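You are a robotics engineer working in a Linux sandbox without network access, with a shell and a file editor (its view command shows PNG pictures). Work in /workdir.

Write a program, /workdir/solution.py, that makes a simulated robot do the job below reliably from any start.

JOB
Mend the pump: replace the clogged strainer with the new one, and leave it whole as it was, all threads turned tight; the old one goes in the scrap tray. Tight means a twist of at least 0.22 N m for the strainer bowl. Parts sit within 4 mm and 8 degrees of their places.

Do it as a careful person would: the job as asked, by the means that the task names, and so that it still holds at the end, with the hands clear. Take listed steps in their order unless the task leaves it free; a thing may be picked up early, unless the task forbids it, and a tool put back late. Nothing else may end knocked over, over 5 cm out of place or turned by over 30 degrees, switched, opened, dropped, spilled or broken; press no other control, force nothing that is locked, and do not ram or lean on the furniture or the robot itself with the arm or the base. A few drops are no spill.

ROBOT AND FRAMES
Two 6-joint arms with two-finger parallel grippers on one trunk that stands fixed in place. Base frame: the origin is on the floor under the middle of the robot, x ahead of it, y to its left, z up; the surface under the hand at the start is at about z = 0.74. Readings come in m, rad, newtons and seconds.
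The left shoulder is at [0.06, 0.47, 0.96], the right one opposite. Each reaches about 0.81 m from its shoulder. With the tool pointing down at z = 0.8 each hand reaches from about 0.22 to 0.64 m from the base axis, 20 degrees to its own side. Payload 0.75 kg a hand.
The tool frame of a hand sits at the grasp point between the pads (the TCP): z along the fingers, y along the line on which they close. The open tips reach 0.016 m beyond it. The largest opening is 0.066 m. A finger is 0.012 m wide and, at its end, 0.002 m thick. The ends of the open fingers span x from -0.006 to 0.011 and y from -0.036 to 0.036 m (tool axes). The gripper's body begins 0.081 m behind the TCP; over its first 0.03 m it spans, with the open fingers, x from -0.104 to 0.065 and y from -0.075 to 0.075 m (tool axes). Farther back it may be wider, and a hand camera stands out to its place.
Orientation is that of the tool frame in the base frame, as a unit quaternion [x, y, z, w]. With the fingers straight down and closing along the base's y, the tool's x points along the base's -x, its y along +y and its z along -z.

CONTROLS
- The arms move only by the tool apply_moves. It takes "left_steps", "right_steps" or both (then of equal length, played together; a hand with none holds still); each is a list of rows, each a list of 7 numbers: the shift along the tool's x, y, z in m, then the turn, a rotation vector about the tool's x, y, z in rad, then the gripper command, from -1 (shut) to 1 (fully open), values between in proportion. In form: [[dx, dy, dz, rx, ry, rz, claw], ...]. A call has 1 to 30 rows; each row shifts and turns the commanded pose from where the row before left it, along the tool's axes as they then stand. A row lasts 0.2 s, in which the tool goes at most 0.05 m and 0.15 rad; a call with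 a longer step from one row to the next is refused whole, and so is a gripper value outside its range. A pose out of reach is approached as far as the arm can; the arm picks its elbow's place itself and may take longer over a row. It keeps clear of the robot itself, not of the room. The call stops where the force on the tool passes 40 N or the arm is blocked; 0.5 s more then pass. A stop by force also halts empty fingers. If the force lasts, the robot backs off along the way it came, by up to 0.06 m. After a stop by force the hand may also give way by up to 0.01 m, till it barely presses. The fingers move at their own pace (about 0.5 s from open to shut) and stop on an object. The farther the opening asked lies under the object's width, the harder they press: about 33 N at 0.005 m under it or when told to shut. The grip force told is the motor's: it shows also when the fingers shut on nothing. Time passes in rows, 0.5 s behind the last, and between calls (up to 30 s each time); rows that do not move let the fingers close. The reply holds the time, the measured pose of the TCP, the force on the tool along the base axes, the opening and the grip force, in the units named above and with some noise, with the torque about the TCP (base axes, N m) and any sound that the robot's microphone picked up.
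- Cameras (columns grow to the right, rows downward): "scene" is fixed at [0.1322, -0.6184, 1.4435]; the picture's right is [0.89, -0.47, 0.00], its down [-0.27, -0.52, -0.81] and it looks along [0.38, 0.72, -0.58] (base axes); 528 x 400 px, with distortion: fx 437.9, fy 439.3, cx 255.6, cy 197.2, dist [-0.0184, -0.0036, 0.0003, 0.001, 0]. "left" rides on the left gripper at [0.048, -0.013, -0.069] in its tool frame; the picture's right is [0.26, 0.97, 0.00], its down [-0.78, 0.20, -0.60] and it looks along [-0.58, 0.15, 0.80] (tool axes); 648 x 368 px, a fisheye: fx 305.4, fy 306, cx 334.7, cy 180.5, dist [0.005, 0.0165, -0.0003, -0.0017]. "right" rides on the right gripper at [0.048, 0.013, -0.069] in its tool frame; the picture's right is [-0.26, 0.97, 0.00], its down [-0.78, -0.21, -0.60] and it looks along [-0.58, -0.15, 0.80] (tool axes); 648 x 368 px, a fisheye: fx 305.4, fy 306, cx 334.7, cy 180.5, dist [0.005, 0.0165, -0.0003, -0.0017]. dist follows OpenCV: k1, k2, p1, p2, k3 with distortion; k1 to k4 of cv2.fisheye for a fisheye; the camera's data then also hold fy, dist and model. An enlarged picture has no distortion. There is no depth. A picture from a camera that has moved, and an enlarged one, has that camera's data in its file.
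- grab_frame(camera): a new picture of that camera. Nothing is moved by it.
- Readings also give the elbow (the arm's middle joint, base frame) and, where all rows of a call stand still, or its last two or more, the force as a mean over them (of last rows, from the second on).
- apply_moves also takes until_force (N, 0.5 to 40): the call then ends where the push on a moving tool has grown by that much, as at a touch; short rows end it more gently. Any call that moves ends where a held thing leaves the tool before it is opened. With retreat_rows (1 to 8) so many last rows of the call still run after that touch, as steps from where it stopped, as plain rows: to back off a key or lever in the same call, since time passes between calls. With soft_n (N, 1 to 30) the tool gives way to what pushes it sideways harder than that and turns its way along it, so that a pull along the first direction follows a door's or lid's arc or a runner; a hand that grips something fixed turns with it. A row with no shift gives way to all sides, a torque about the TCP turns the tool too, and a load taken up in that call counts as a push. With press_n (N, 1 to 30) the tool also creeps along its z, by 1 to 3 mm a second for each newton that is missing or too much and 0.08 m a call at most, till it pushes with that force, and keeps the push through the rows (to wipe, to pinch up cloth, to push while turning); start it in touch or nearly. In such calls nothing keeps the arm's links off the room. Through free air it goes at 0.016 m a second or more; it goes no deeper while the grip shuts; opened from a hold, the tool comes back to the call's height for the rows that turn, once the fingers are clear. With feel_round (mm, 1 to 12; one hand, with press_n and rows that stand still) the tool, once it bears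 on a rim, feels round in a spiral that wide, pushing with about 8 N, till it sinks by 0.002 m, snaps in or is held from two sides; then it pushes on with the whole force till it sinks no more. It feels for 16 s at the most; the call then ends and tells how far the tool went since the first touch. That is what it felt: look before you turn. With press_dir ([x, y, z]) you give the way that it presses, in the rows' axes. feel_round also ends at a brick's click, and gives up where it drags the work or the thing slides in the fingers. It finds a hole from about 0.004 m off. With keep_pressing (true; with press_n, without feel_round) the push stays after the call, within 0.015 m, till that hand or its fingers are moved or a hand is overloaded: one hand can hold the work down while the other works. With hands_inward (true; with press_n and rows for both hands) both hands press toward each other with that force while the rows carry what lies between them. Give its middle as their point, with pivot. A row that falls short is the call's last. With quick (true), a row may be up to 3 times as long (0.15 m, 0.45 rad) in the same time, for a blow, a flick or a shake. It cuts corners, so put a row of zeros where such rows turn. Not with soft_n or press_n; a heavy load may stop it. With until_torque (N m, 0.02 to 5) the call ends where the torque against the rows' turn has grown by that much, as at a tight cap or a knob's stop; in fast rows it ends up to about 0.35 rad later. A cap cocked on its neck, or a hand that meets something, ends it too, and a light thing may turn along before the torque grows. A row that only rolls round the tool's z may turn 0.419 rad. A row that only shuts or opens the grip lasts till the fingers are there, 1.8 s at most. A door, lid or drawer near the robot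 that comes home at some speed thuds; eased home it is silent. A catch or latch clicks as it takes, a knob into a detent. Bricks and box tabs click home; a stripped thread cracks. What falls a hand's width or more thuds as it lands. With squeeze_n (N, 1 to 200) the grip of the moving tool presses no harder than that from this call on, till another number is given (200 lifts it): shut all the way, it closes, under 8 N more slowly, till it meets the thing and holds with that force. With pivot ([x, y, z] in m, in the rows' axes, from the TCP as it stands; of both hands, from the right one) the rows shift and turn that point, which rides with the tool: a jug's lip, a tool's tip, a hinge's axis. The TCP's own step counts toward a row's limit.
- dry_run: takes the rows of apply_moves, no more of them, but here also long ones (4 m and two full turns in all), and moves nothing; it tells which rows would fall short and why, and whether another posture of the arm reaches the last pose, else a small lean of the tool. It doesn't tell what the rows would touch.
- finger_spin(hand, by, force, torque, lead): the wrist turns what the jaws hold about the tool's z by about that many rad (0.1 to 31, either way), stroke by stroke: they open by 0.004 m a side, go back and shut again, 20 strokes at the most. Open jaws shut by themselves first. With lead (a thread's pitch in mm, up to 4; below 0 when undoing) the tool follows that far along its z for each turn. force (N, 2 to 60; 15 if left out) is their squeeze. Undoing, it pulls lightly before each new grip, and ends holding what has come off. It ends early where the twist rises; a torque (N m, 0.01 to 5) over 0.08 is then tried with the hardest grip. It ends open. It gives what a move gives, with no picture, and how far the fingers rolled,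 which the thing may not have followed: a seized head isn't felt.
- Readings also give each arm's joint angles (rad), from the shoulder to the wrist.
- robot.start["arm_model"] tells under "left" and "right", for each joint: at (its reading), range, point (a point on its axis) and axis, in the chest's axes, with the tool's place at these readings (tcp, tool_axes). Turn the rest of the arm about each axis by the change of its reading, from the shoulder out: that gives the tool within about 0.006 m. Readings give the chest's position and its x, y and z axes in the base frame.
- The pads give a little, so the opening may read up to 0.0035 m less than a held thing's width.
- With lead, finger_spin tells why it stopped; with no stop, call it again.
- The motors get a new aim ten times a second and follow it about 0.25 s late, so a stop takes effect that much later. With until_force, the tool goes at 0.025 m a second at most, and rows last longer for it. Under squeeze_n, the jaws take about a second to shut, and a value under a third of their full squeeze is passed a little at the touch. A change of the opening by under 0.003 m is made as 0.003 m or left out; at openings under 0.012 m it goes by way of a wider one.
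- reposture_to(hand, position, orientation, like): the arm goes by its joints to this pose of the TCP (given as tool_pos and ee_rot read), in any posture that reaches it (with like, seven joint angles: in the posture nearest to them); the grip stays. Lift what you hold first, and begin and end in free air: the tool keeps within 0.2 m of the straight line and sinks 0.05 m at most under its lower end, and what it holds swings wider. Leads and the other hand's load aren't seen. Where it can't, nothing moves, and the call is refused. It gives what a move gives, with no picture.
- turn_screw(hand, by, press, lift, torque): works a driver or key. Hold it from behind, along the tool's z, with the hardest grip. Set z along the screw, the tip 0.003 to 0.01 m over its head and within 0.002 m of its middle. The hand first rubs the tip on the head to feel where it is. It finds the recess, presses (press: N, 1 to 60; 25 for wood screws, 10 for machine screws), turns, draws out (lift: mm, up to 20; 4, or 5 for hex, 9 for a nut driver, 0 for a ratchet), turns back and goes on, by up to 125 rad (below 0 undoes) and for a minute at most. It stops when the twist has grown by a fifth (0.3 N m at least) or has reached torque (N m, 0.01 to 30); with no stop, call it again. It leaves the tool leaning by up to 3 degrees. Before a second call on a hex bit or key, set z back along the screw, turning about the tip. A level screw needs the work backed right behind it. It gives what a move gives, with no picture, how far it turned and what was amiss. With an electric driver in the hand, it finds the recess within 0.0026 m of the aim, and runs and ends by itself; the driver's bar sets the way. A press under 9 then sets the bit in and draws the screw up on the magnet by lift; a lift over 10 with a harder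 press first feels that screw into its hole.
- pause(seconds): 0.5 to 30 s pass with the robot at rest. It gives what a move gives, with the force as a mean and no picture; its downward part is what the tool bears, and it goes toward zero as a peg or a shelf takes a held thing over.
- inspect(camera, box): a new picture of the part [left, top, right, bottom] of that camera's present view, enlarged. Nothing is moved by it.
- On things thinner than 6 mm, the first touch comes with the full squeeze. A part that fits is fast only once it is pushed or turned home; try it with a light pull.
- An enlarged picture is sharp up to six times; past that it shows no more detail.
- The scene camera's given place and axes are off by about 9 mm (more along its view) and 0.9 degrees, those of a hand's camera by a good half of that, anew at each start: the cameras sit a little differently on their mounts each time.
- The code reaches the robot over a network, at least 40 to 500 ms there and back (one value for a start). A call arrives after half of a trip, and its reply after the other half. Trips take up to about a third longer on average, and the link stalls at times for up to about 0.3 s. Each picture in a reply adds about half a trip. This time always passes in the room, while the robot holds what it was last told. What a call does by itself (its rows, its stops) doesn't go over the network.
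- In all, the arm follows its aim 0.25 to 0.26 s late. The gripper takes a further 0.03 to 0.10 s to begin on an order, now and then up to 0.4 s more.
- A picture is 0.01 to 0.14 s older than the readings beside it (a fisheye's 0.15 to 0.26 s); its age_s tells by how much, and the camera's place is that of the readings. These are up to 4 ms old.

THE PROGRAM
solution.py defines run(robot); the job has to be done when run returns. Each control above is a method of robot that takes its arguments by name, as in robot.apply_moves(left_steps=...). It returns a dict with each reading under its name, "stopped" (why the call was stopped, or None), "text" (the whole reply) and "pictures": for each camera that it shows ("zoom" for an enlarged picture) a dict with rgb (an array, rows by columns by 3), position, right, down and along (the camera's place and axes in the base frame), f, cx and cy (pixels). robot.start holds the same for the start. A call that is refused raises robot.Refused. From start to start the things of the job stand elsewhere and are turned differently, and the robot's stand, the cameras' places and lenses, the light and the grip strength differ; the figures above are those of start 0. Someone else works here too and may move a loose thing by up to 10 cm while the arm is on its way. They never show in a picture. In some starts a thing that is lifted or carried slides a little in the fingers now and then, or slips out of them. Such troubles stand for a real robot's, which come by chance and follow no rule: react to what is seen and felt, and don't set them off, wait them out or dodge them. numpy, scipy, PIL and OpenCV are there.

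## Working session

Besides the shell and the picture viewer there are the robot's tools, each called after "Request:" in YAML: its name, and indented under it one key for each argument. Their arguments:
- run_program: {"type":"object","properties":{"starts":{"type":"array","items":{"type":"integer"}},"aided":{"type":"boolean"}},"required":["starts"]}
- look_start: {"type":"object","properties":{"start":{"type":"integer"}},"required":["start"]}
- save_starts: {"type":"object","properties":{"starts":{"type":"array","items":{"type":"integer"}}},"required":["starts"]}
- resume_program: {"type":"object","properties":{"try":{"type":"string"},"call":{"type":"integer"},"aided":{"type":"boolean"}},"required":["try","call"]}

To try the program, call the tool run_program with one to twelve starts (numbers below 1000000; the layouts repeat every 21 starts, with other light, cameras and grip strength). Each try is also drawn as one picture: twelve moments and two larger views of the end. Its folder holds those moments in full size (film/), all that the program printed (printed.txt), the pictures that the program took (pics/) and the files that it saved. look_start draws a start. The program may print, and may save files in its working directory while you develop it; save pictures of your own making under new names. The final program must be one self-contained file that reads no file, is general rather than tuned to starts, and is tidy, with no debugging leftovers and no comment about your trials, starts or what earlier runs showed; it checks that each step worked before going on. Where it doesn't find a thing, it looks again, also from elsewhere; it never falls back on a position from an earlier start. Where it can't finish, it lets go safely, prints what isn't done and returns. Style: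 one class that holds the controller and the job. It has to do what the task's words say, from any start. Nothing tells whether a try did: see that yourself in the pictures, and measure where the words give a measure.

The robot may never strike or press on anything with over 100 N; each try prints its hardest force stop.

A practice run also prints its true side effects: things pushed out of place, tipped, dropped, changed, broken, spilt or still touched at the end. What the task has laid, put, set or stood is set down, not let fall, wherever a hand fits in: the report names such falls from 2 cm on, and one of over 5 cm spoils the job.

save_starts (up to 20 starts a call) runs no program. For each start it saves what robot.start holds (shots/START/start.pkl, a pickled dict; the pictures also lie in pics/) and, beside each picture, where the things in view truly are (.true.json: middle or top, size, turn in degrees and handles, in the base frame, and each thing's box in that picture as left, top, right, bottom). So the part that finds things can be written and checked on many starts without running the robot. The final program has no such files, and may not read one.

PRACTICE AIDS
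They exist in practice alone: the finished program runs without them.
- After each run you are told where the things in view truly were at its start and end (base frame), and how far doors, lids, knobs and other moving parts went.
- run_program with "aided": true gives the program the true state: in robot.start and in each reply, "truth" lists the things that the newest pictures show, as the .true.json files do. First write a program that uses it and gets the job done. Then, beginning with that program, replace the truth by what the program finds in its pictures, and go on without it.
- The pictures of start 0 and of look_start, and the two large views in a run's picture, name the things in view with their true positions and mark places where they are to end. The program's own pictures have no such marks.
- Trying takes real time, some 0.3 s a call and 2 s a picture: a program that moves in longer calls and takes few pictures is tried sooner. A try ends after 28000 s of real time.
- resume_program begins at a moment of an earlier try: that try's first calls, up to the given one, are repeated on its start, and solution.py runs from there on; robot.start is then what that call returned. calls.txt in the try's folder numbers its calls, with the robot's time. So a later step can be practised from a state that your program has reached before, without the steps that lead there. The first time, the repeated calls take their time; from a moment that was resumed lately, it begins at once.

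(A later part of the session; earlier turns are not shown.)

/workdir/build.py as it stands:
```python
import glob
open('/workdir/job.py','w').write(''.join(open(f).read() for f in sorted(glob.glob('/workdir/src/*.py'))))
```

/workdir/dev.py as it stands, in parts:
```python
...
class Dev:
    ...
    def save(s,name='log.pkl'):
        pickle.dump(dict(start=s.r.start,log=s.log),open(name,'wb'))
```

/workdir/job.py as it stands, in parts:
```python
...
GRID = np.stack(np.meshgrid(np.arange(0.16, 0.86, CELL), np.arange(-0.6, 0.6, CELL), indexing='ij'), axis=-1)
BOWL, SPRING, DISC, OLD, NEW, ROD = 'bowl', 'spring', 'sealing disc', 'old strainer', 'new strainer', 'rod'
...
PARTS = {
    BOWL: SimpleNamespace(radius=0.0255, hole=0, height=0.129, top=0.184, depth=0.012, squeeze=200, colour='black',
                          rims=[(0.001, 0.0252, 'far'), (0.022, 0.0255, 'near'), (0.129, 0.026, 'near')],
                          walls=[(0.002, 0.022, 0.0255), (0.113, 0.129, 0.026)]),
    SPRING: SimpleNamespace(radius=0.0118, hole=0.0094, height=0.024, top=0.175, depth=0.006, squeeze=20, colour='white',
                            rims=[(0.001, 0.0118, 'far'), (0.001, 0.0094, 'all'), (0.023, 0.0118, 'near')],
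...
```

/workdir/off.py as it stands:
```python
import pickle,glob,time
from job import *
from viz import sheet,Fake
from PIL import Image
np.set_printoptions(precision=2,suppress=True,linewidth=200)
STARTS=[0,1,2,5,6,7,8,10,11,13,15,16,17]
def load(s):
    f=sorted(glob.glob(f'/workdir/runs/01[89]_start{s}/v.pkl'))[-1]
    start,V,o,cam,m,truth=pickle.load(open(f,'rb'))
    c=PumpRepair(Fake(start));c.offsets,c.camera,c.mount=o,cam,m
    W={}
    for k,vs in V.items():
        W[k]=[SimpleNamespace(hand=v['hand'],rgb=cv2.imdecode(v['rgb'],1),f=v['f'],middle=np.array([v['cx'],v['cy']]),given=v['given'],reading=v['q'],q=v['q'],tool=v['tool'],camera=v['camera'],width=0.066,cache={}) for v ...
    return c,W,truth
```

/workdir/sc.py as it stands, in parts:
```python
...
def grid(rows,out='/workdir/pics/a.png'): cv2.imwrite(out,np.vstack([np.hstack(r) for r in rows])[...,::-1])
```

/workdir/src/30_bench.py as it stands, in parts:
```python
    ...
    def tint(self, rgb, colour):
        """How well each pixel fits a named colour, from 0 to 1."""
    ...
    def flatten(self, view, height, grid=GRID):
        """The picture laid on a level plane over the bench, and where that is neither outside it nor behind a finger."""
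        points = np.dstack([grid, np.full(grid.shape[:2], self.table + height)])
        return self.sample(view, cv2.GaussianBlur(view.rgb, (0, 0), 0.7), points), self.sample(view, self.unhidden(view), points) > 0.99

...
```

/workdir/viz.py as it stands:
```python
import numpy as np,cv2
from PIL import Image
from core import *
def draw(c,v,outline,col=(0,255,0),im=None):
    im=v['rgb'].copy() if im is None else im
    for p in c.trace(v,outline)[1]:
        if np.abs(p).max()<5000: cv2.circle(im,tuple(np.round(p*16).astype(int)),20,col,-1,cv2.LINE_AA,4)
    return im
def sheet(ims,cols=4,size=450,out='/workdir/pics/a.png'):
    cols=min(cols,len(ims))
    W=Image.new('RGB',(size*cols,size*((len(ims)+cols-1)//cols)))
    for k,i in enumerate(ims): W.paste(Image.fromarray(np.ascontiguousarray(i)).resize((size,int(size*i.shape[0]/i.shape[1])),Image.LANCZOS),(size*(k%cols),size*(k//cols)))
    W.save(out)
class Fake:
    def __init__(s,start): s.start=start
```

```bash
cd /workdir && cat core.py devc.py dims.py
```

```text
import cv2
import numpy as np
from scipy.optimize import least_squares
from scipy.spatial.transform import Rotation

JOINTS = [0, 1, 3, 4, 5, 6]
FRICTION = np.array([[2.5, 2.7, 7.3, 1.8, 3.2, 3.8], [0, 34, 0, 0, 0, 0]]) / 1000
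SAG = np.array([[0, -3.8, 4.6, 0, 2.3, 0], [0, 60, 0, 0, 30, 0]]) / 1000
UP = np.array([0.0, 0.0, 1.0])
MAX_OPENING = 0.066
SIDE = {'left': 1.0, 'right': -1.0}
WIDE = [100, 0, 548, 368]


def turn(vector):
    return Rotation.from_rotvec(vector).as_matrix()


def rotvec(matrix):
    return Rotation.from_matrix(matrix).as_rotvec()


def frame(rotation, position):
    out = np.eye(4)
    out[:3, :3], out[:3, 3] = rotation, position
    return out


def unit(v):
    return v / np.linalg.norm(v, axis=-1, keepdims=True)


def pose(position, yaw=0.0, pitch=0.0, roll=0.0):
    """Fingers down, camera looking toward `yaw`; pitch swings the fingers that way."""
    rotation = turn(UP * yaw) @ np.diag([-1.0, 1.0, -1.0]) @ turn([0, -pitch, 0]) @ turn([roll, 0, 0])
    return frame(rotation, position)


def shifted(tool, shift):
    return frame(tool[:3, :3], tool[:3, 3] + shift)


class Core:
    def __init__(self, robot):
        self.robot = robot
        self.state = dict(robot.start)
        self.offsets = {h: np.zeros(6) for h in SIDE}
        self.mount = {h: np.linalg.inv(self.read(h)) @ self.given(robot.start['pictures'][h]) for h in SIDE}
        self.camera = dict(self.mount)
        self.claw = {h: 1.0 for h in SIDE}
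        self.command = {h: self.read(h) for h in SIDE}

    # ---- kinematics
    def forward(self, hand, q):
        model = self.robot.start['arm_model'][hand]
        moved = frame(np.eye(3), self.robot.start['chest position'])
        axes, points = [], []
        for angle, j in zip(q, JOINTS):
            axis, point = unit(np.array(model['axis'][j])), np.array(model['point'][j])
            axes.append(moved[:3, :3] @ axis)
            points.append(moved[:3, :3] @ point + moved[:3, 3])
            rotation = turn(axis * (angle - model['at'][j]))
            moved = moved @ frame(rotation, point - rotation @ point)
        tool = moved @ frame(turn(rotvec(np.transpose(model['tool_axes']))), model['tcp'])
        axes = np.array(axes)
        return tool, np.vstack([np.cross(axes, tool[:3, 3] - np.array(points)).T, axes.T])

    def inverse(self, hand, tool, q):
        q = np.array(q, float)
        for _ in range(40):
            now, jacobian = self.forward(hand, q)
            error = np.r_[tool[:3, 3] - now[:3, 3], rotvec(tool[:3, :3] @ now[:3, :3].T)]
            if np.abs(error).max() < 1e-6:
                return q
            step = np.linalg.solve(jacobian.T @ jacobian + 1e-7 * np.eye(6), jacobian.T @ error)
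            q += step * min(1.0, 0.3 / np.abs(step).max())
            q[2] = max(q[2], 0.25)
        return None

    def read(self, hand):
        return self.forward(hand, self.joints(hand))[0]

    def joints(self, hand):
        return np.array(self.state[hand + '_joint angles'])[JOINTS]

    def tool(self, hand):
        return self.forward(hand, self.joints(hand) + self.offsets[hand])[0]

    # ---- motion
    def send(self, hand, commands, **options):
        rows, before = [], self.command[hand]
        for command in commands:
            step = np.linalg.inv(before) @ command
            row = np.round(np.r_[step[:3, 3], rotvec(step[:3, :3])], 4)
            rows.append([*row.tolist(), self.claw[hand]])
            before = before @ frame(turn(row[3:]), row[:3])
        self.state.update(self.robot.apply_moves(**{hand + '_steps': rows}, **options))
        self.command[hand] = self.read(hand) if self.state['stopped'] else before
        return self.state['stopped']

    def anchor(self, hand):
        """Give the arm an absolute aim, so that later relative rows start from a known pose."""
        here = self.read(hand)
        position, orientation = here[:3, 3].round(4), Rotation.from_matrix(here[:3, :3]).as_quat().round(4)
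        self.state.update(self.robot.reposture_to(hand=hand, position=position.tolist(), orientation=orientation.tolist(), like=self.state[hand + '_joint angles']))
        self.command[hand] = frame(Rotation.from_quat(orientation).as_matrix(), position)

    def line(self, hand, goal, step):
        q = self.joints(hand)
        start = self.tool(hand)
        shift, spin = goal[:3, 3] - start[:3, 3], rotvec(goal[:3, :3] @ start[:3, :3].T)
        count = int(max(1, np.ceil(np.linalg.norm(shift) / step), np.ceil(np.linalg.norm(spin) / 0.11)))
        path = [q]
        for s in np.arange(1, count + 1) / count:
            q = self.inverse(hand, frame(turn(spin * s) @ start[:3, :3], start[:3, 3] + shift * s), path[-1] + self.offsets[hand])
            if q is None:
                raise RuntimeError('out of reach')
            path.append(q - self.offsets[hand])

    def follow(self, hand, path, **options):
        """Play a joint path, leading each joint by its sag and friction, and relax at the end."""
        steps = np.diff(path, axis=0)
        ways = np.sign(steps) * (np.abs(steps) > 0.001 / len(steps))
        commands = []
        for q, way in [*zip(path[1:], ways), *[(path[-1], ways[-1])] * 2, (path[-1], 0)]:
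            lever = -self.forward(hand, q)[1][2]
            lead = way * (FRICTION[0] + FRICTION[1] * lever) - (SAG[0] + SAG[1] * lever)
            commands.append(self.forward(hand, q + lead)[0])
        for i in range(0, len(commands), 30):
            if self.send(hand, commands[i:i + 30], **options):
                return self.state['stopped']

    def move(self, hand, goal, step=0.03, **options):
        return self.follow(hand, self.line(hand, goal, step), **options)

    def settle(self, hand, goal, tolerance=0.0009, tries=4):
        trim = np.zeros(3)
        for n in range(tries):
            miss = self.tool(hand)[:3, 3] - goal[:3, 3]
            if np.linalg.norm(miss * [1, 1, 0.5]) < tolerance:
                return n + 1
            trim -= 0.3 * np.clip(miss, -0.003, 0.003)
            self.move(hand, shifted(goal, trim))
        return False

    def roll(self, hand, start, angle, rise=0.0, step=0.13, **options):
        """Turn the tool from pose `start` about the vertical through its grasp point, rising evenly."""
        count = int(np.ceil(abs(angle) / step))
        path = [self.joints(hand)]
        for s in np.arange(1, count + 1) / count:
            goal = frame(turn(UP * angle * s) @ start[:3, :3], start[:3, 3] + UP * rise * s)
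            path.append(self.inverse(hand, goal, path[-1] + self.offsets[hand]) - self.offsets[hand])
        self.follow(hand, np.array(path), **options)
        return goal

    def set_opening(self, hand, width, **options):
        self.claw[hand] = float(np.clip(2 * width / MAX_OPENING - 1, -1, 1))
        self.send(hand, [self.command[hand]], **options)

    # ---- pictures
    @staticmethod
    def given(picture):
        return frame(turn(rotvec(np.c_[picture['right'], picture['down'], picture['along']])), picture['position'])

    def look(self, hand, box=WIDE):
        picture = self.robot.inspect(camera=hand, box=[int(round(b)) for b in box])['pictures']['zoom']
        view = {key: picture[key] for key in ('rgb', 'f', 'cx', 'cy')}
        view.update(hand=hand, given=self.given(picture), reading=self.read(hand))
        view['q'] = self.inverse(hand, view['given'] @ np.linalg.inv(self.mount[hand]), self.joints(hand))
        return self.place_view(view)

    def place_view(self, view):
        hand = view['hand']
        view['tool'] = self.forward(hand, view['q'] + self.offsets[hand])[0]
        view['camera'] = view['tool'] @ self.camera[hand]
        return view

    @staticmethod
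    def project(view, points):
        local = (np.asarray(points) - view['camera'][:3, 3]) @ view['camera'][:3, :3]
        return local[..., :2] / np.maximum(local[..., 2:], 1e-3) * view['f'] + [view['cx'], view['cy']]

    @staticmethod
    def rays(view, pixels):
        flat = (np.asarray(pixels, float) - [view['cx'], view['cy']]) / view['f']
        return unit(np.concatenate([flat, np.ones(flat.shape[:-1] + (1,))], axis=-1))

    def look_at(self, hand, point, radius):
        lens = self.robot.start['pictures'][hand]
        camera = self.tool(hand) @ self.camera[hand]
        local = camera[:3, :3].T @ (np.asarray(point) - camera[:3, 3])
        angle = np.arctan2(np.hypot(*local[:2]), local[2])
        middle = np.array([lens['cx'], lens['cy']]) + lens['f'] * angle * unit(local[:2])
        half = max(lens['f'] * np.arctan(radius / np.linalg.norm(local)), 40)
        height, width = lens['rgb'].shape[:2]
        half = min(half, height / 2)
        middle = np.clip(middle, half, [width - half, height - half])
        return self.look(hand, np.r_[middle - half, middle + half])

    # ---- outlines
    @staticmethod
    def rim(view, centre, axis, radius, part='all', count=48):
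        """Points and outward normals of a circle: all of it, or the outline arc near to or far from the camera."""
        to_camera = view['camera'][:3, 3] - centre
        side = to_camera - axis * (to_camera @ axis)
        toward = unit(side)
        limit = np.arccos(min(radius / np.linalg.norm(side), 0.8))
        low, high = {'all': (0, 2 * np.pi), 'near': (-limit, limit), 'far': (limit, 2 * np.pi - limit)}[part]
        angles = low + (high - low) * (np.arange(count) + 0.5) / count
        outward = np.outer(np.cos(angles), toward) + np.outer(np.sin(angles), np.cross(axis, toward))
        return centre + radius * outward, np.cross(axis, outward)

    @staticmethod
    def flanks(view, foot, head, radius, count=12):
        axis = unit(head - foot)
        to_camera = view['camera'][:3, 3] - foot
        side = to_camera - axis * (to_camera @ axis)
        cosine = min(radius / np.linalg.norm(side), 0.95)
        along = foot + np.outer((np.arange(count) + 0.5) / count, head - foot)
        across = np.cross(axis, unit(side)) * np.sqrt(1 - cosine ** 2)
        points = np.vstack([along + radius * (cosine * unit(side) + sign * across) for sign in (1, -1)])
        return points, np.repeat([axis, -axis], count, axis=0)

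    def trace(self, view, outline):
        points, tangents = (np.vstack(column) for column in zip(*outline))
        pixels = self.project(view, points)
        along = unit(self.project(view, points + 1e-4 * tangents) - pixels)
        return points, pixels, np.c_[-along[:, 1], along[:, 0]]

    @staticmethod
    def edge_strength(view, pixels, normals, blur):
        key = ('slopes', round(blur, 1))
        if key not in view:
            image = cv2.GaussianBlur(np.sqrt(view['rgb'].astype(np.float32) + 10) * 16, (0, 0), key[1])
            view[key] = [cv2.Sobel(image, -1, dx, 1 - dx, scale=key[1] / 8) for dx in (1, 0)]
        grid = pixels.reshape(-1, pixels.shape[-2], 2).astype(np.float32)
        gx, gy = (cv2.remap(g, grid, None, cv2.INTER_LINEAR).reshape(pixels.shape[:-1] + (3,)) for g in view[key])
        across = np.linalg.norm(gx * normals[..., :1] + gy * normals[..., 1:], axis=-1)
        along = np.linalg.norm(gy * normals[..., :1] - gx * normals[..., 1:], axis=-1)
        return np.maximum(across - 1.5 * along, 0)

    def search(self, views, model, guess, reach, step=0.001):
        """Slide a model over a grid of shifts; return the best place and its score."""
        axes = [np.arange(-round(r / step), round(r / step) + 1) * step for r in reach]
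        shifts = np.stack(np.meshgrid(*axes), -1).reshape(-1, 3)
        score = 0
        for view in views:
            points, _, normals = self.trace(view, model(view, guess))
            blur = max(1.0, 0.5 * step * view['f'] / np.linalg.norm(guess[:3] - view['camera'][:3, 3]))
            strength = self.edge_strength(view, self.project(view, points + shifts[:, None]), normals, blur)
            score = score + (strength / (strength + 6)).mean(axis=1) / len(views)
        best = np.array(guess, float)
        best[:3] += shifts[score.argmax()]
        return best, score.max()

    def refine(self, views, model, guess, spread, ranges=(0.0015, 0.001, 0.0006, 0.0004)):
        """Pull a model onto the nearest edges; return it and the share of its outline that found one."""
        guess = np.array(guess, float)
        x = guess.copy()
        for reach in ranges:
            marks = []
            for view in views:
                points, pixels, normals = self.trace(view, model(view, x))
                scale = view['f'] / np.linalg.norm(points - view['camera'][:3, 3], axis=1)
                offsets = np.linspace(-1, 1, 41)[:, None] * reach * scale
                strength = self.edge_strength(view, pixels + offsets[..., None] * normals, normals, 1.2)
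                best = (strength * np.exp(-np.linspace(-1, 1, 41) ** 2)[:, None]).argmax(axis=0)
                index = np.arange(len(best))
                peak = strength[best, index]
                weight = peak / (peak + 4) * (peak > 1.5) * (peak >= strength[np.minimum(best + 4, 40), index]) * (peak >= strength[np.maximum(best - 4, 0), index])
                marks.append((pixels + offsets[best, index][:, None] * normals, normals, scale, weight))

            def misses(y):
                return np.concatenate([((self.trace(v, model(v, y))[1] - at) * n).sum(1) / s for v, (at, n, s, _) in zip(views, marks)])

            weights = np.concatenate([m[3] for m in marks])
            for _ in range(3):
                trust = weights / (1 + (misses(x) / (0.35 * reach)) ** 2) / 0.0004
                x = least_squares(lambda y: np.r_[misses(y) * trust, (y - guess) / spread], x, x_scale=spread, max_nfev=3).x
        return x, np.mean((weights > 0) & (np.abs(misses(x)) < 0.0003))

    def cap_model(self, view, x):
        top = x[:3]
        return [self.rim(view, top - 0.001 * UP, UP, 0.025, 'far'), self.rim(view, top - 0.022 * UP, UP, 0.0255, 'near', 24)]

    # ---- calibration
    def survey(self, hand):
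        side = SIDE[hand]
        views = []
        for x, y, z, yaw, pitch, roll in [
                (0.30, 0.12, 1.08, -0.3, 0.0, 0.0), (0.27, 0.06, 1.03, 0.2, -0.35, 0.0),
                (0.38, 0.12, 1.02, 0.5, 0.0, 0.0), (0.44, 0.20, 1.03, -0.2, 0.35, 0.0),
                (0.40, 0.16, 1.01, -0.9, 0.0, 0.0), (0.30, 0.10, 1.00, -0.5, -0.1, 0.3),
                (0.28, 0.22, 1.00, -0.4, 0.45, 0.0), (0.27, 0.24, 1.10, -0.5, -0.3, 0.0),
                (0.40, 0.32, 1.08, -1.0, 0.0, 0.0), (0.33, 0.30, 1.04, -0.3, 0.0, -0.3),
                (0.32, 0.20, 1.00, 0.2, 0.0, 0.0), (0.32, 0.20, 1.06, -0.5, -0.2, 0.0)]:
            self.move(hand, pose([x, y * side, z], yaw * side, pitch, roll * side))
            views.append(self.look(hand))
        return views

    def matches(self, views):
        sift, matcher = cv2.SIFT_create(1200, contrastThreshold=0.015, enable_precise_upscale=True), cv2.BFMatcher()
        features = []
        for view in views:
            points, codes = sift.detectAndCompute(cv2.cvtColor(view['rgb'], cv2.COLOR_RGB2GRAY), None)
            features.append((self.rays(view, [p.pt for p in points]), np.sqrt(codes / codes.sum(1, keepdims=True))))
        pairs = []
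        for i, (rays_i, codes_i) in enumerate(features):
            for j, (rays_j, codes_j) in enumerate(features[:i]):
                found = [(a.queryIdx, a.trainIdx) for a, b in matcher.knnMatch(codes_i, codes_j, k=2) if a.distance < 0.75 * b.distance]
                if len(found) < 15:
                    continue
                a, b = rays_i[np.array(found)[:, 0]], rays_j[np.array(found)[:, 1]]
                moved = np.linalg.norm(a - b, axis=1) > 0.01
                pairs += [(i, j, *u, *v) for u, v in zip(a[moved], b[moved])]
        return np.array(pairs)

    def calibrate(self, hand, views):
        mounts = np.array([np.linalg.inv(v['reading']) @ v['given'] for v in views])
        mount = self.mount[hand] = frame(Rotation.from_matrix(mounts[:, :3, :3]).mean().as_matrix(), np.median(mounts[:, :3, 3], axis=0))
        for view in views:
            view['q'] = self.inverse(hand, view['given'] @ np.linalg.inv(mount), view['q'])
        pairs = self.matches(views)
        i, j = pairs[:, 0].astype(int), pairs[:, 1].astype(int)
        spread = np.array([0.03, 0.003, 0.01, 0.06, 0.04, 0.06] + [0.008] * 3 + [0.004] * 3)

        def misses(x):
            camera = mount @ frame(turn(x[6:9]), x[9:])
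            cameras = np.array([self.forward(hand, v['q'] + x[:6])[0] @ camera for v in views])
            a = np.einsum('nij,nj->ni', cameras[i, :3, :3], pairs[:, 2:5])
            b = np.einsum('nij,nj->ni', cameras[j, :3, :3], pairs[:, 5:8])
            base = cameras[i, :3, 3] - cameras[j, :3, 3]
            across_a, across_b = np.cross(base, a), np.cross(base, b)
            return (across_a * b).sum(1) / np.sqrt((across_a ** 2 + across_b ** 2).sum(1))

        def drift(x):
            q = views[-1]['q']
            return self.forward(hand, q)[1][:3] @ x[:6] / 0.005

        x = np.zeros(12)
        for scale in (0.02, 0.008, 0.003, 0.0015, 0.001):
            for _ in range(3):
                weight = 1 / (1 + (misses(x * spread) / scale) ** 2) / (6 * scale)
                x = least_squares(lambda y: np.r_[misses(y * spread) * weight, drift(y * spread), y], x, max_nfev=3).x
        x *= spread
        self.offsets[hand], self.camera[hand] = x[:6], mount @ frame(turn(x[6:9]), x[9:])
        for view in views:
            self.place_view(view)
        e = np.abs(misses(x))
        print(hand, 'offsets', np.degrees(x[:6]).round(2), 'cam', np.degrees(x[6:9]).round(2), (self.camera[hand][:3, 3] * 1e3).round(1), 'nominal', (mount[:3, 3] * 1e3).round(2), mounts[:, :3, 3].std(0).round(5),
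              'pairs', len(e), 'inl', (e < 0.002).sum(), 'med', np.median(e[e < 0.004]).round(5))
import pickle,copy
from core import *
np.set_printoptions(precision=2,suppress=True,linewidth=200)
class Proxy:
    def __init__(s,robot,start): s.r=robot;s.start=start
    def __getattr__(s,k): return getattr(s.r,k)
class D(Core):
    def __init__(c,robot,cal=None,resume=None):
        now=robot.start
        if resume:
            start=pickle.load(open(cal,'rb'))[0];robot=Proxy(robot,start)
        Core.__init__(c,robot);c.log=[];c.v={};c.views=[]
        if cal: c.load(cal)
        if resume:
            c.state.update(now)
            log=pickle.load(open(f'/workdir/runs/{resume}/log.pkl','rb'))
            e=min(log,key=lambda e:abs(e[0]-now['time_s']));print('resume',e[0],now['time_s'])
            c.command,c.claw,c.v=copy.deepcopy(e[1:]);c.log=[x for x in log if x[0]<=e[0]]
    def send(c,*a,**k):
        r=Core.send(c,*a,**k)
        c.log.append(copy.deepcopy((c.state['time_s'],c.command,c.claw,c.v)));pickle.dump(c.log,open('log.pkl','wb'))
        return r
    def look(c,*a,**k):
        v=Core.look(c,*a,**k);c.views.append(dict(v));pickle.dump(c.views,open('views.pkl','wb'));return v
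    def load(c,path):
        start,V,c.offsets,c.camera,c.mount=pickle.load(open(path,'rb'))
    def err(c,h,g,tag):
        t=c.tool(h);s=c.state
        print(tag,s['time_s'],(t[:3,3]-g[:3,3])*1e3,np.degrees(rotvec(t[:3,:3]@g[:3,:3].T)),'roll',round((c.joints(h)+c.offsets[h]-c.inverse(h,g,c.joints(h)))[5]*1e3),'Fz',s[h+'_contact_force'][2],'Tz',s[h+'_wrist_torque'][2],'op',s[h+'_opening'],s[h+'_grasp_force'],s['stopped'] or '',s.get('sound',''))
    def truth(c,*names):
        for t in c.state.get('truth',[]):
            if 'centre' in t and (t['name'] in names or (not names and 'pump' not in t['name'] and 'tray' not in t['name'])): print('     ',t['name'],t['centre'],'yaw',t['yaw'],'tilt',t['tilt'],t['foot_top_z'])
    def scene(c,p,r):
        s=c.robot.start['pictures']['scene'];l=np.c_[s['right'],s['down'],s['along']].T@(np.array(p)-s['position'])
        u=l[:2]/l[2]*s['f']+[s['cx'],s['cy']];k=r/l[2]*s['f']
        rep=c.robot.inspect(camera='scene',box=[int(x) for x in(max(0,u[0]-k),max(0,u[1]-k),u[0]+k,u[1]+k)])
        if 'truth' in rep: c.state['truth']=rep['truth']
from viz import *
import pickle
np.set_printoptions(precision=2,suppress=True,linewidth=200)
start=pickle.load(open('cal4.pkl','rb'))[0];c=Core(Fake(start))
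A=pickle.load(open('runs/012_start4/views.pkl','rb'));B=pickle.load(open('runs/013_start4/views.pkl','rb'))
C=pickle.load(open('runs/007_start4/v.pkl','rb'))[1]['cap']
print(len(A),len(B))
ims=[]
def fit(name,vs,model,x,dims):
    x=np.r_[x,dims];sp=np.r_[[0.003]*3,[0.001]*len(dims)]
    x,_=c.search(vs,model,x,[0.003,0.003,0.004],0.0005)
    x,q=c.refine(vs,model,x,sp,(0.001,0.0006,0.0004,0.0003));print(name,x*1e3,q)
    for v in vs[:2]: ims.append(draw(c,v,model(v,x)))
R=c.rim
b=np.array([0.419,0.1007,0])
fit('cap',C[:4],lambda v,x:[R(v,x[:3],UP,x[3],'far'),R(v,x[:3]-x[5]*UP,UP,x[4],'near',24),R(v,x[:3]-0.129*UP,UP,x[6],'near',24)],b+[0,0,.924],[0.025,0.0255,0.022,0.026])
fit('spring',A[2:5],lambda v,x:[R(v,x[:3],UP,x[3],'far'),R(v,x[:3],UP,x[4],'near'),R(v,x[:3]-x[5]*UP,UP,x[3],'near',24)],b+[0,0,.914],[0.012,0.0095,0.022])
fit('disc',A[7:10],lambda v,x:[R(v,x[:3],UP,x[3]),R(v,x[:3]-x[4]*UP,UP,x[3],'near',24),R(v,x[:3]+x[5]*UP,UP,x[6])],b+[0,0,.891],[0.0175,0.012,0.016,0.004])
fit('disc table',B[3:4],lambda v,x:[R(v,x[:3],UP,0.0175),R(v,x[:3]-x[4]*UP,UP,0.0175,'near',24),R(v,x[:3],UP,x[3])],[0.407,0.236,0.752],[0.0075,0.012])
fit('old',B[4:6],lambda v,x:[R(v,x[:3],UP,x[3]),R(v,x[:3]-x[4]*UP,UP,x[3],'near',24),R(v,x[:3]+x[5]*UP,UP,x[6])],b+[0,0,.879],[0.015,0.07,0.028,0.004])
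fit('rod',B[10:12],lambda v,x:[R(v,x[:3],UP,x[3]),R(v,x[:3]-x[4]*UP,UP,x[5]),c.flanks(v,x[:3]-0.09*UP,x[:3]-0.012*UP,x[6])],b+[0,0,.907],[0.004,0.098,0.019,0.007])
fit('new',B[12:14],lambda v,x:[R(v,x[:3],UP,x[3],'far'),R(v,x[:3],UP,x[4]),R(v,x[:3]-x[5]*UP,UP,x[3],'near',24),R(v,x[:3]-x[6]*UP,UP,x[3],'near',24)],[0.288,-0.0445,0.81],[0.015,0.0075,0.07,0.005])
sheet(ims,5,390)
```

```bash
cd /workdir && cat solution.py && ls runs && python3 -c "
from off import *
c,W,t=load(0)
print({k:len(v) for k,v in W.items()})
for k,v in t.items(): print(k,v)
print(W['left'][0].rgb.shape, W['full'][0].rgb.shape)
ims=[]
for s in [0,7,11,16]:
    c,W,t=load(s); ims+= [W['left'][0].rgb,W['left'][3].rgb,W['right'][0].rgb,W['full'][0].rgb]
sheet(ims,4,450)
"
```

```text
import sys,pickle
sys.path.insert(0,'/workdir')
from core import *
np.set_printoptions(precision=2,suppress=True,linewidth=200)
def run(robot):
    c=Core(robot); V={};truth={}
    class R:
        start=robot.start
        def __getattr__(s,k):
            def f(**a):
                r=getattr(robot,k)(**a)
                for t in r.get('truth',[]): truth[t['name']]=t
                return r
            return f
    c.robot=R()
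    for h in SIDE: c.anchor(h)
    c.move('left',pose([0.2,0.45,1.1]))
    V['right']=c.survey('right');c.calibrate('right',V['right'])
    c.move('right',pose([0.3,-0.05,1.05],0,-0.1));V['full']=[c.look('right',[0,0,648,368])]
    c.move('right',pose([0.2,-0.45,1.1]))
    V['left']=c.survey('left');c.calibrate('left',V['left'])
    for vs in V.values():
        for v in vs: v['rgb']=cv2.imencode('.jpg',v['rgb'],[1,97,cv2.IMWRITE_JPEG_SAMPLING_FACTOR,cv2.IMWRITE_JPEG_SAMPLING_FACTOR_444])[1]
    pickle.dump((robot.start,V,c.offsets,c.camera,c.mount,truth),open('v.pkl','wb'))
002_start1
003_start3
004_start3
005_start3
005_start4
006_start4
007_start3
007_start4
008_start4
009_start4
010_start4
011_start4
012_start4
013_start4
014_start4
015_start1
015_start3
015_start4
016_start4
017_start1
017_start3
017_start4
018_start10
018_start11
018_start13
018_start17
018_start7
018_start8
019_start0
019_start1
019_start15
019_start16
019_start2
019_start5
019_start6
{'right': 12, 'full': 1, 'left': 12}
new strainer {'name': 'new strainer', 'centre': [0.527, -0.08, 0.783], 'size': [0.03, 0.03, 0.07], 'yaw': -52.0, 'tilt': 0, 'foot_top_z': [0.748, 0.818]}
sealing disc {'name': 'sealing disc', 'centre': [0.47, 0.15, 0.885], 'size': [0.035, 0.035, 0.012], 'yaw': -90.0, 'tilt': 0, 'foot_top_z': [0.879, 0.891]}
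strainer bowl {'name': 'strainer bowl', 'centre': [0.47, 0.15, 0.86], 'size': [0.052, 0.052, 0.129], 'yaw': -90.0, 'tilt': 0, 'foot_top_z': [0.795, 0.924]}
clogged strainer {'name': 'clogged strainer', 'centre': [0.47, 0.15, 0.844], 'size': [0.03, 0.03, 0.07], 'yaw': -90.0, 'tilt': 0, 'foot_top_z': [0.809, 0.879]}
scrap {'name': 'scrap', 'top': [0.48, -0.222, 0.744], 'size': [0.124, 0.104], 'yaw': -99.0}
scrap tray {'name': 'scrap tray', 'centre': [0.48, -0.222, 0.755], 'size': [0.13, 0.11, 0.03], 'yaw': -99.0, 'tilt': 0, 'foot_top_z': [0.74, 0.77]}
paint feed pump {'name': 'paint feed pump', 'centre': [0.547, 0.265, 0.835], 'size': [0.35, 0.226, 0.191], 'yaw': -90.0, 'tilt': 0, 'foot_top_z': [0.74, 0.931]}
pump leaflet {'name': 'pump leaflet', 'centre': [0.726, -0.125, 0.873], 'size': [0.42, 0.193, 0.265], 'yaw': -92.0, 'tilt': 0, 'foot_top_z': [0.74, 1.005]}
(648, 648, 3) (648, 648, 3)
```

View /workdir/start0/pics/000_scene.png

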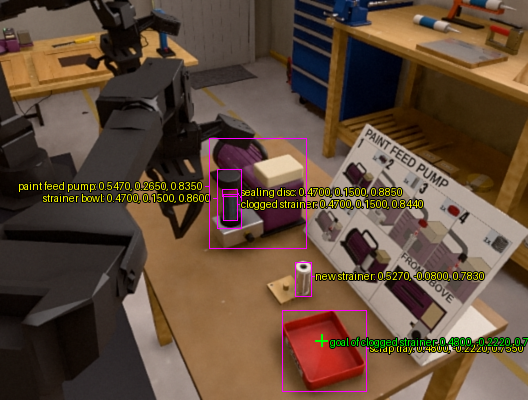

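View /workdir/pics/a.png

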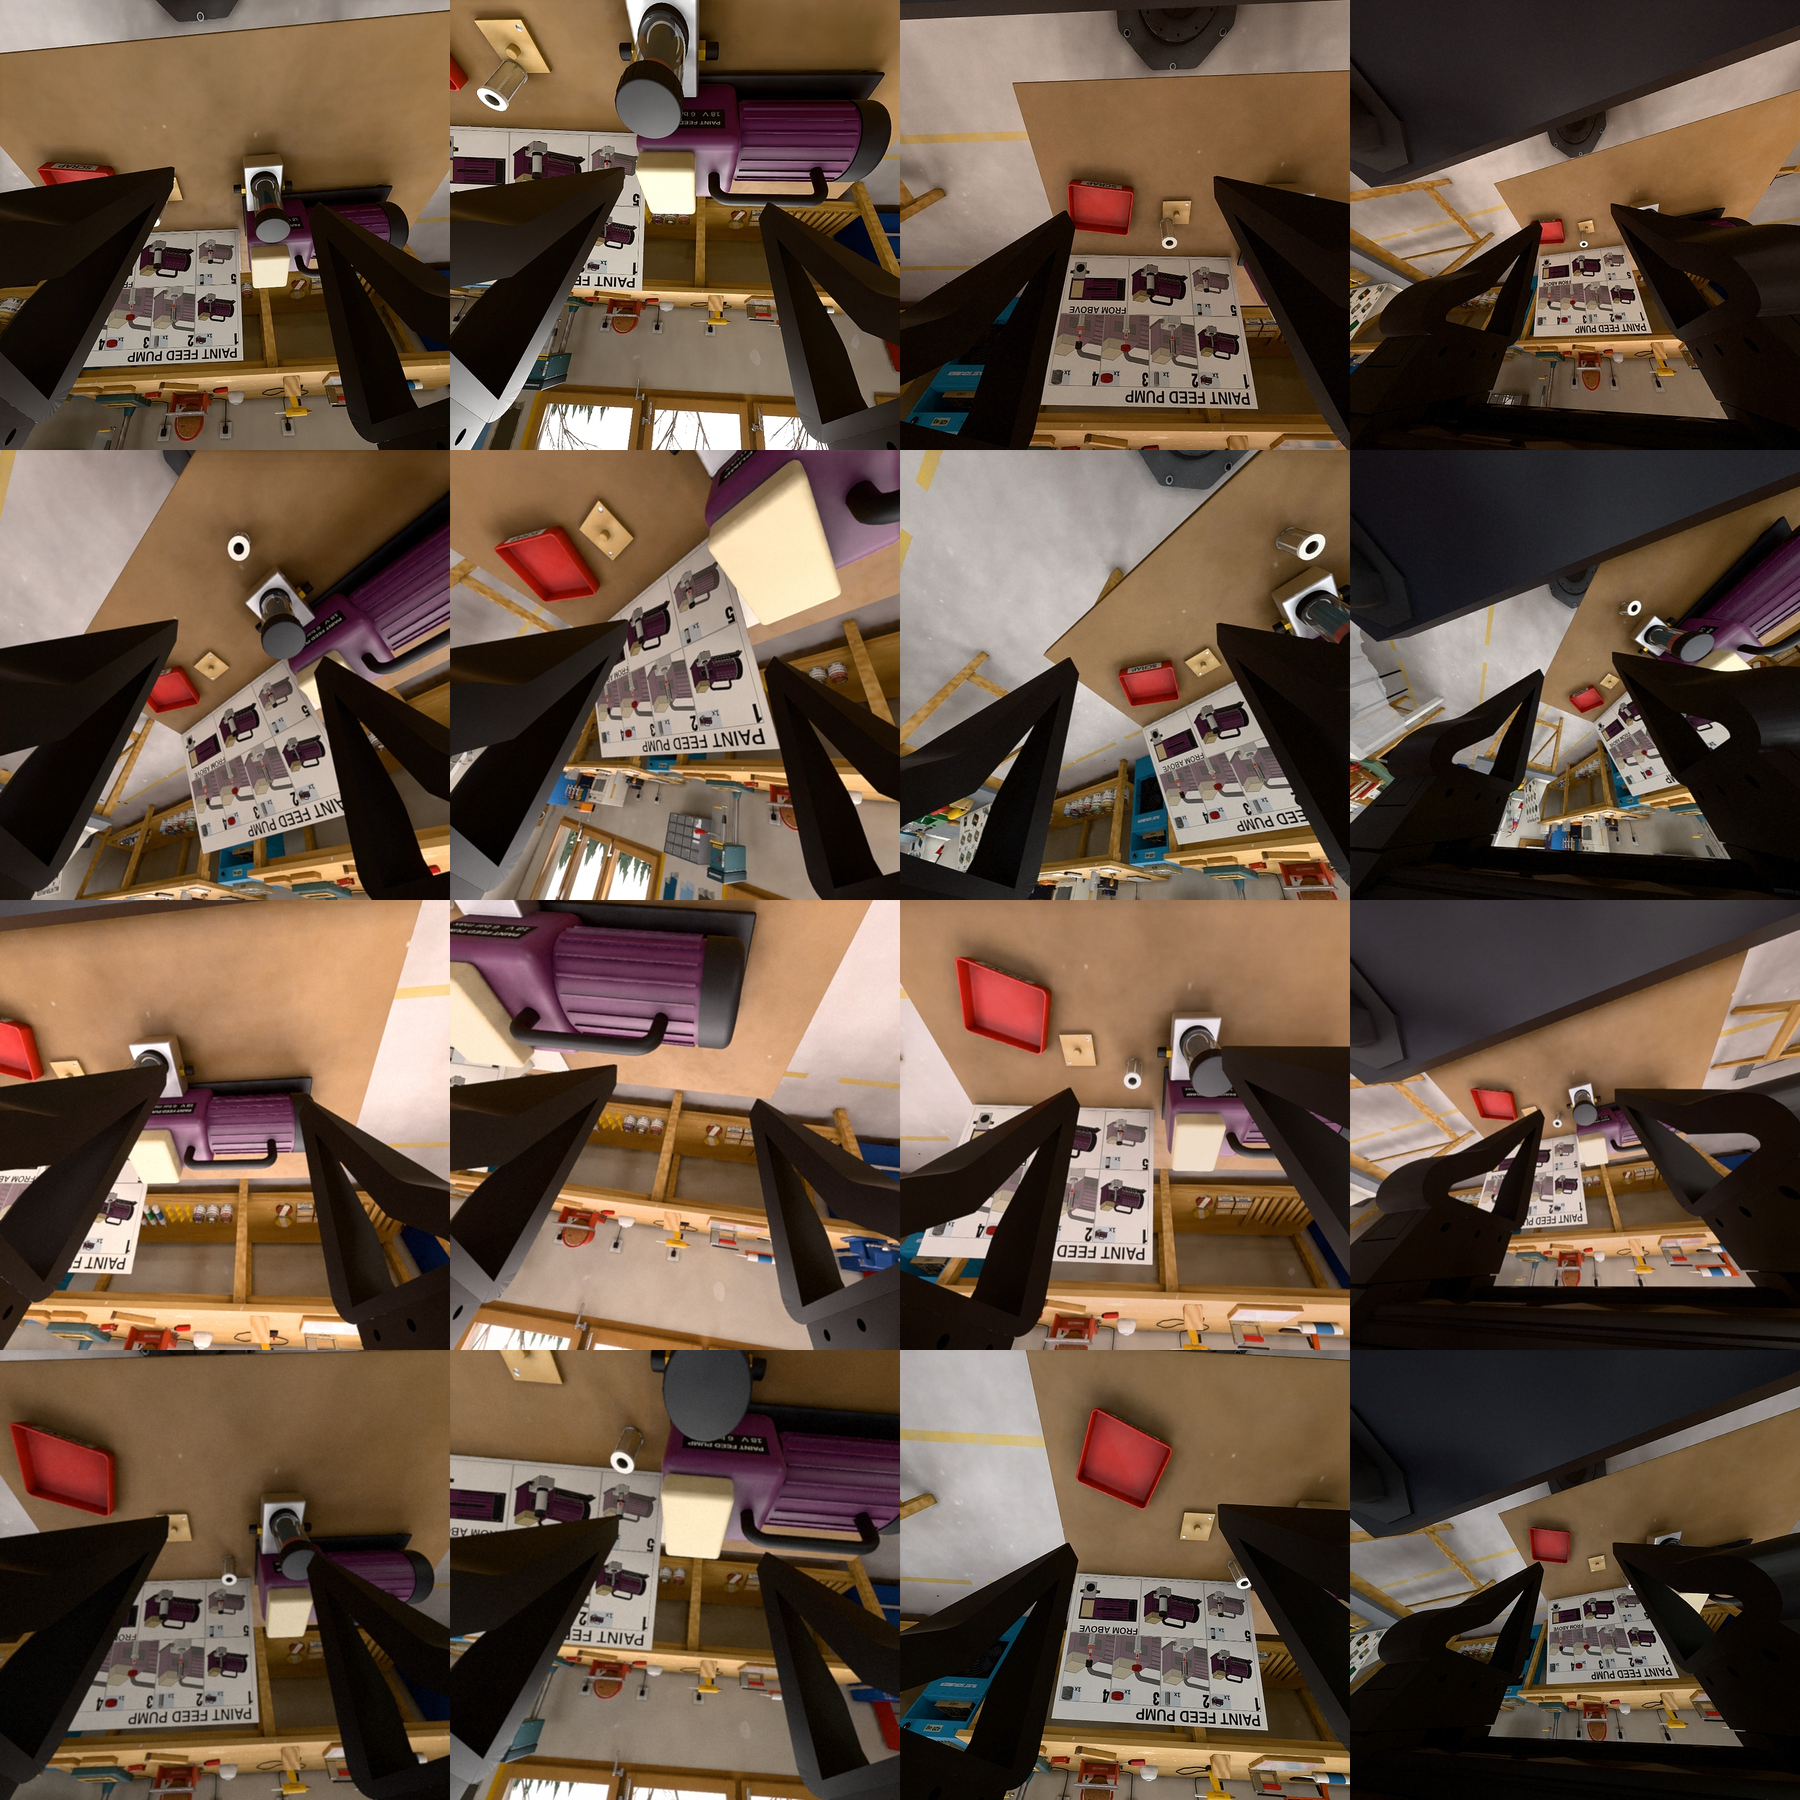

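```bash
cd /workdir && cat > t1.py <<'E'
from off import *
import warnings
ims=[]
for s in STARTS[:12]:
    c,W,t=load(s);V=W['left']+W['right']
    t0=time.time()
    F=[c.flatten(v,0) for v in V]
    stack=np.array([np.where(m[...,None],im,np.nan) for im,m in F],np.float32)
    with warnings.catch_warnings():
        warnings.simplefilter('ignore');med=np.nan_to_num(np.nanmedian(stack,0))
    print(s,time.time()-t0)
    ims.append(med.astype(np.uint8)[::-1,::-1])
W_=Image.new('RGB',(1800,1400))
for k,i in enumerate(ims): W_.paste(Image.fromarray(np.ascontiguousarray(i)),(600*(k%3),350*(k//3)))
W_.save('pics/a.png')
E
python3 t1.py
```

```text
0 1.0041143894195557
1 0.7330496311187744
2 0.707634449005127
5 0.7247602939605713
6 0.7285068035125732
7 0.7605743408203125
8 0.7442505359649658
10 0.7303643226623535
11 0.8046665191650391
13 0.8303117752075195
15 0.799461841583252
16 0.9046745300292969
```

View /workdir/pics/a.png

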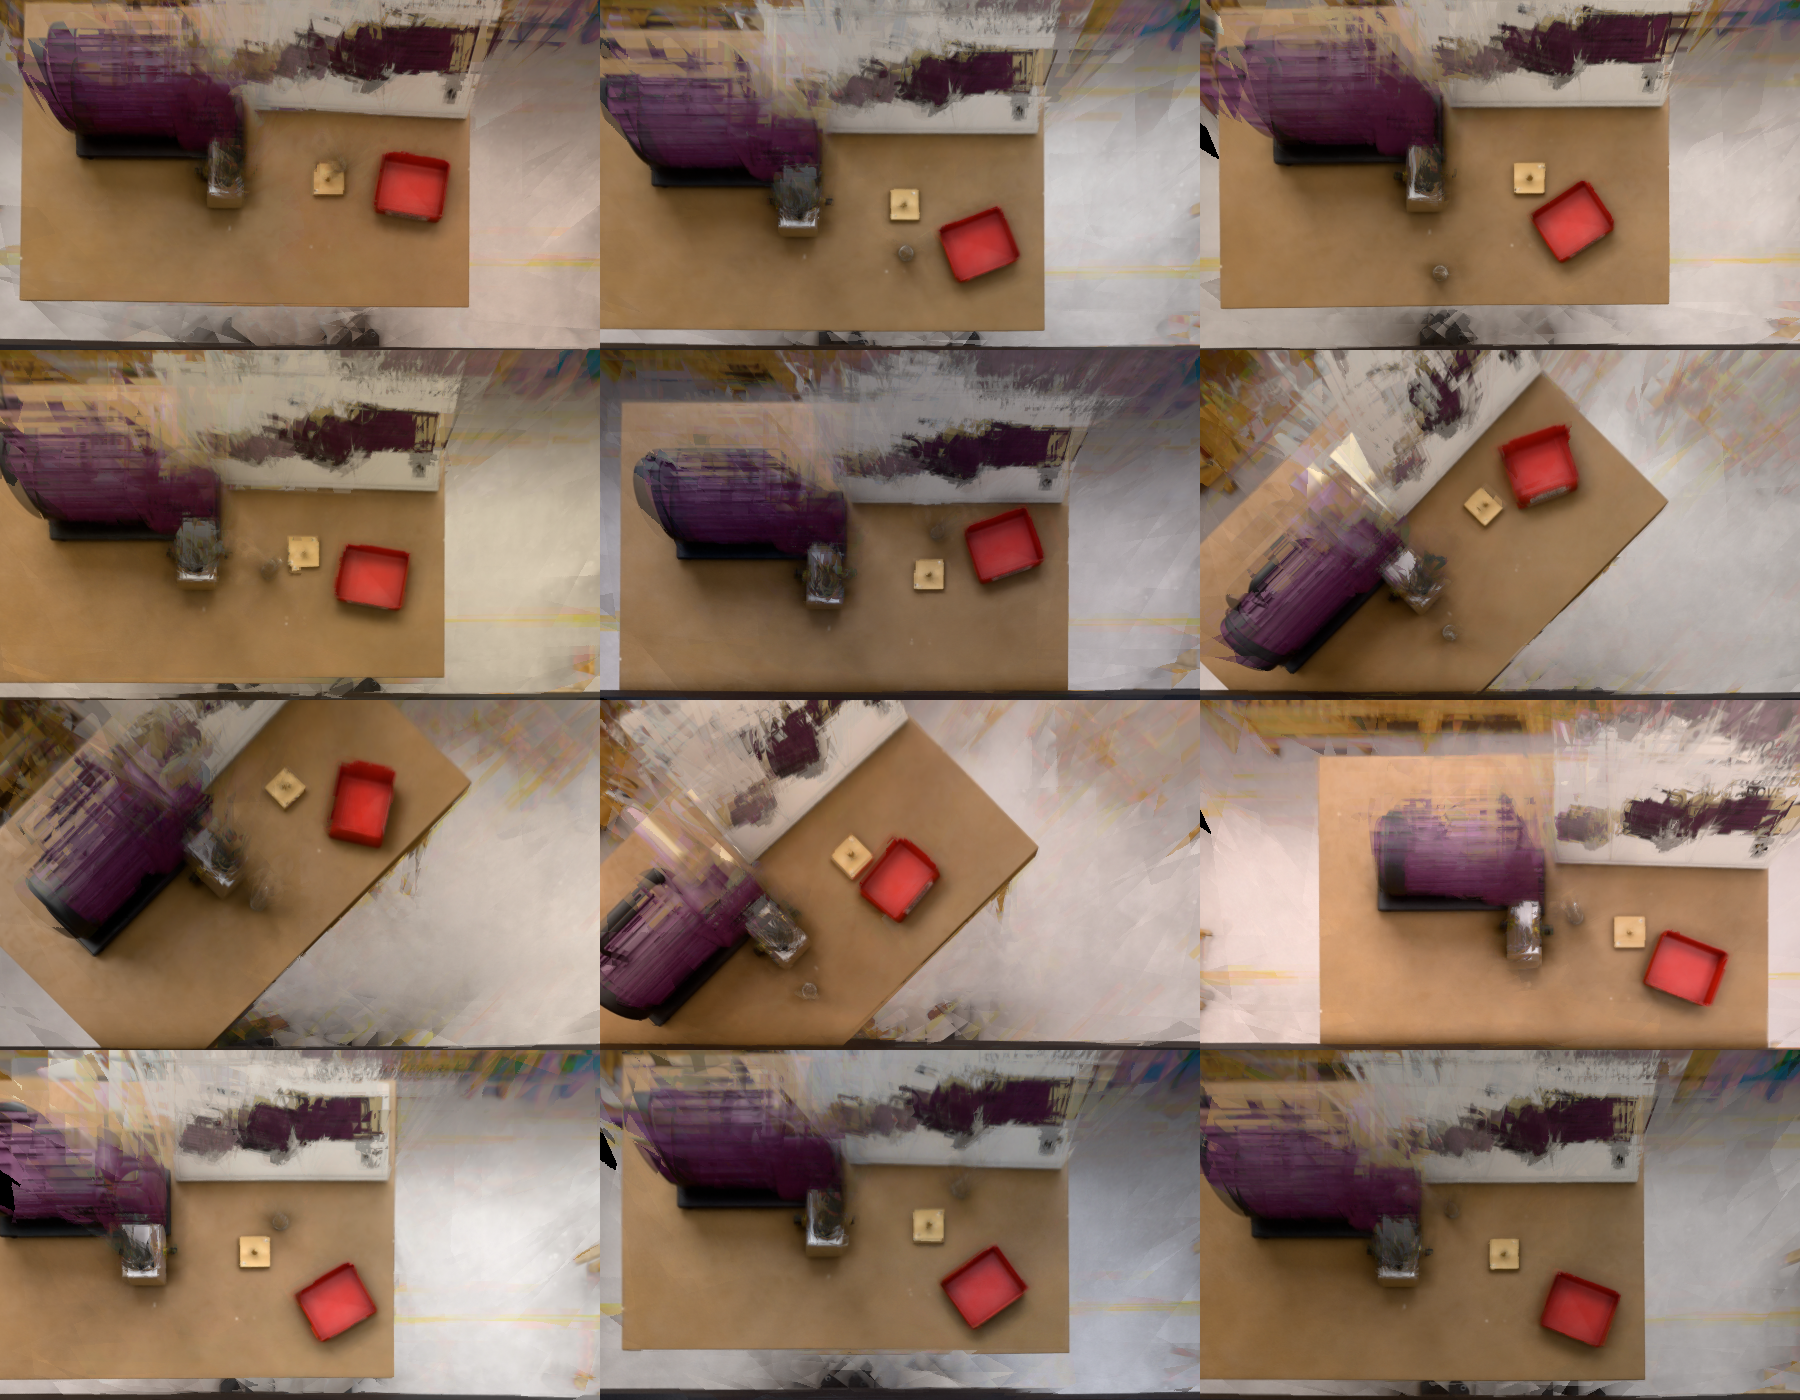

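```bash
cd /workdir && cat > src/31_map.py <<'E'
    def top_score(self, views, name, height, grid=GRID):
        """How well the pictures show the round top of a part at each cell of a level plane over the bench."""
        part, cell = PARTS[name], grid[1, 0, 0] - grid[0, 0, 0]
        span = np.arange(-int(part.radius / cell) - 2, int(part.radius / cell) + 3) * cell
        offset = span[:, None] + 1j * span
        circle = sum(np.exp(-((abs(offset) - r) / cell) ** 2) / r for r in (part.radius, part.hole) if r)
        circle = circle * np.exp(2j * np.angle(offset)) / circle.sum()
        face = (abs(offset) > part.hole) & (abs(offset) < part.radius)
        total, seen = 0, 0
        for view in views:
            image, valid = self.flatten(view, height, grid)
            light = np.sqrt(image.astype(np.float32) + 10)
            slope = cv2.Sobel(light, -1, 0, 1) + 1j * cv2.Sobel(light, -1, 1, 0)
            edges = (slope ** 2).sum(2) / ((abs(slope) ** 2).sum(2) + 25)
            outline = cv2.filter2D(edges.real, -1, circle.real) + cv2.filter2D(edges.imag, -1, circle.imag)
            colour = cv2.filter2D(self.tint(image, part.colour), -1, face / face.sum())
            valid = cv2.erode(valid.astype(np.uint8), np.ones(face.shape, np.uint8))
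            total, seen = total + valid * np.sqrt(np.maximum(outline * colour, 0)), seen + valid
        return total / (seen + 0.1 * len(views))

    def best_top(self, views, name, heights, grid=GRID):
        """The likeliest place of a part's top and its score."""
        scores = np.array([self.top_score(views, name, height, grid) for height in heights])
        level, *cell = np.unravel_index(scores.argmax(), scores.shape)
        return np.r_[grid[tuple(cell)], self.table + heights[level]], scores.max()

E
cat > t2.py <<'E'
from off import *
ims=[]
for s in STARTS:
    c,W,t=load(s);V=W['left']+W['right']
    t0=time.time();out=[s]
    for name,tn,hs in [(BOWL,'strainer bowl',[.184]),(NEW,'new strainer',[.07,.078])]:
        sc=np.max([c.top_score(V,name,h) for h in hs],0)
        p,b=c.best_top(V,name,hs)
        tr=np.r_[t[tn]['centre'][:2],t[tn]['foot_top_z'][1]]
        sec=sc[np.linalg.norm(GRID-p[:2],axis=-1)>0.03].max()
        out+=[name,(p-tr)*1e3,round(b,2),round(sec,2)]
    print(*out,round(time.time()-t0,1))
E
python3 build.py; python3 t2.py
```

```text
0 bowl [ 6.  0. -0.] 0.61 0.35 new strainer [-3.  0.  0.] 0.62 0.24 8.3
1 bowl [-4. -2. -0.] 0.56 0.39 new strainer [-3.  1.  0.] 0.68 0.29 6.8
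2 bowl [-4.  0. -0.] 0.63 0.37 new strainer [-3. -2.  0.] 0.76 0.32 6.7
5 bowl [-6.  2. -0.] 0.54 0.32 new strainer [-6.  0.  0.] 0.57 0.25 6.9
6 bowl [ 4.  0. -0.] 0.57 0.38 new strainer [ 7. -1.  0.] 0.71 0.22 7.0
7 bowl [ 8.  0. -0.] 0.58 0.32 new strainer [8. 1. 0.] 0.59 0.24 6.6
8 bowl [-5.  0. -0.] 0.6 0.31 new strainer [-6.  0.  0.] 0.74 0.23 6.6
10 bowl [-2.  0. -0.] 0.51 0.27 new strainer [-2. -2.  0.] 0.56 0.35 6.7
11 bowl [ 260. -194.   -0.] 0.3 0.26 new strainer [-8.  2.  0.] 0.7 0.29 7.0
13 bowl [ 0.  0. -0.] 0.39 0.31 new strainer [2. 0. 0.] 0.75 0.31 6.9
15 bowl [ 4.  2. -0.] 0.42 0.36 new strainer [3. 4. 0.] 0.61 0.33 7.5
16 bowl [-2.  0. -0.] 0.56 0.4 new strainer [-4. -1.  0.] 0.75 0.26 6.6
17 bowl [ 6.  0. -0.] 0.57 0.33 new strainer [5. 2. 0.] 0.69 0.25 7.2
```

```bash
cd /workdir && cat > t3.py <<'E'
from off import *
ims=[]
for s in [11,13,15]:
    c,W,t=load(s);V=W['left']+W['right']
    p=np.array(t['strainer bowl']['centre'][:2])
    g=np.stack(np.meshgrid(*[np.arange(-.06,.06,.001)]*2,indexing='ij'),-1)+p
    for v in V:
        im,m=c.flatten(v,0.184,g)
        im=im.copy();im[~m]//=2;im[...,2][~m]+=60
        ims.append(im)
    print(s,[ (k,c.best_top(W[k],BOWL,[.184])) for k in ('left','right')])
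sheet(ims,12,150)
E
python3 t3.py
```

```text
11 [('left', (array([0.48, 0.04, 0.92]), np.float64(0.23087359056240178))), ('right', (array([ 0.36, -0.05,  0.92]), np.float64(0.4025956717404452)))]
13 [('left', (array([0.42, 0.3 , 0.92]), np.float64(0.5422341823577881))), ('right', (array([0.69, 0.1 , 0.92]), np.float64(0.2786383174714588)))]
15 [('left', (array([0.47, 0.15, 0.92]), np.float64(0.4867815389865783))), ('right', (array([ 0.73, -0.24,  0.92]), np.float64(0.453619438668956)))]
```

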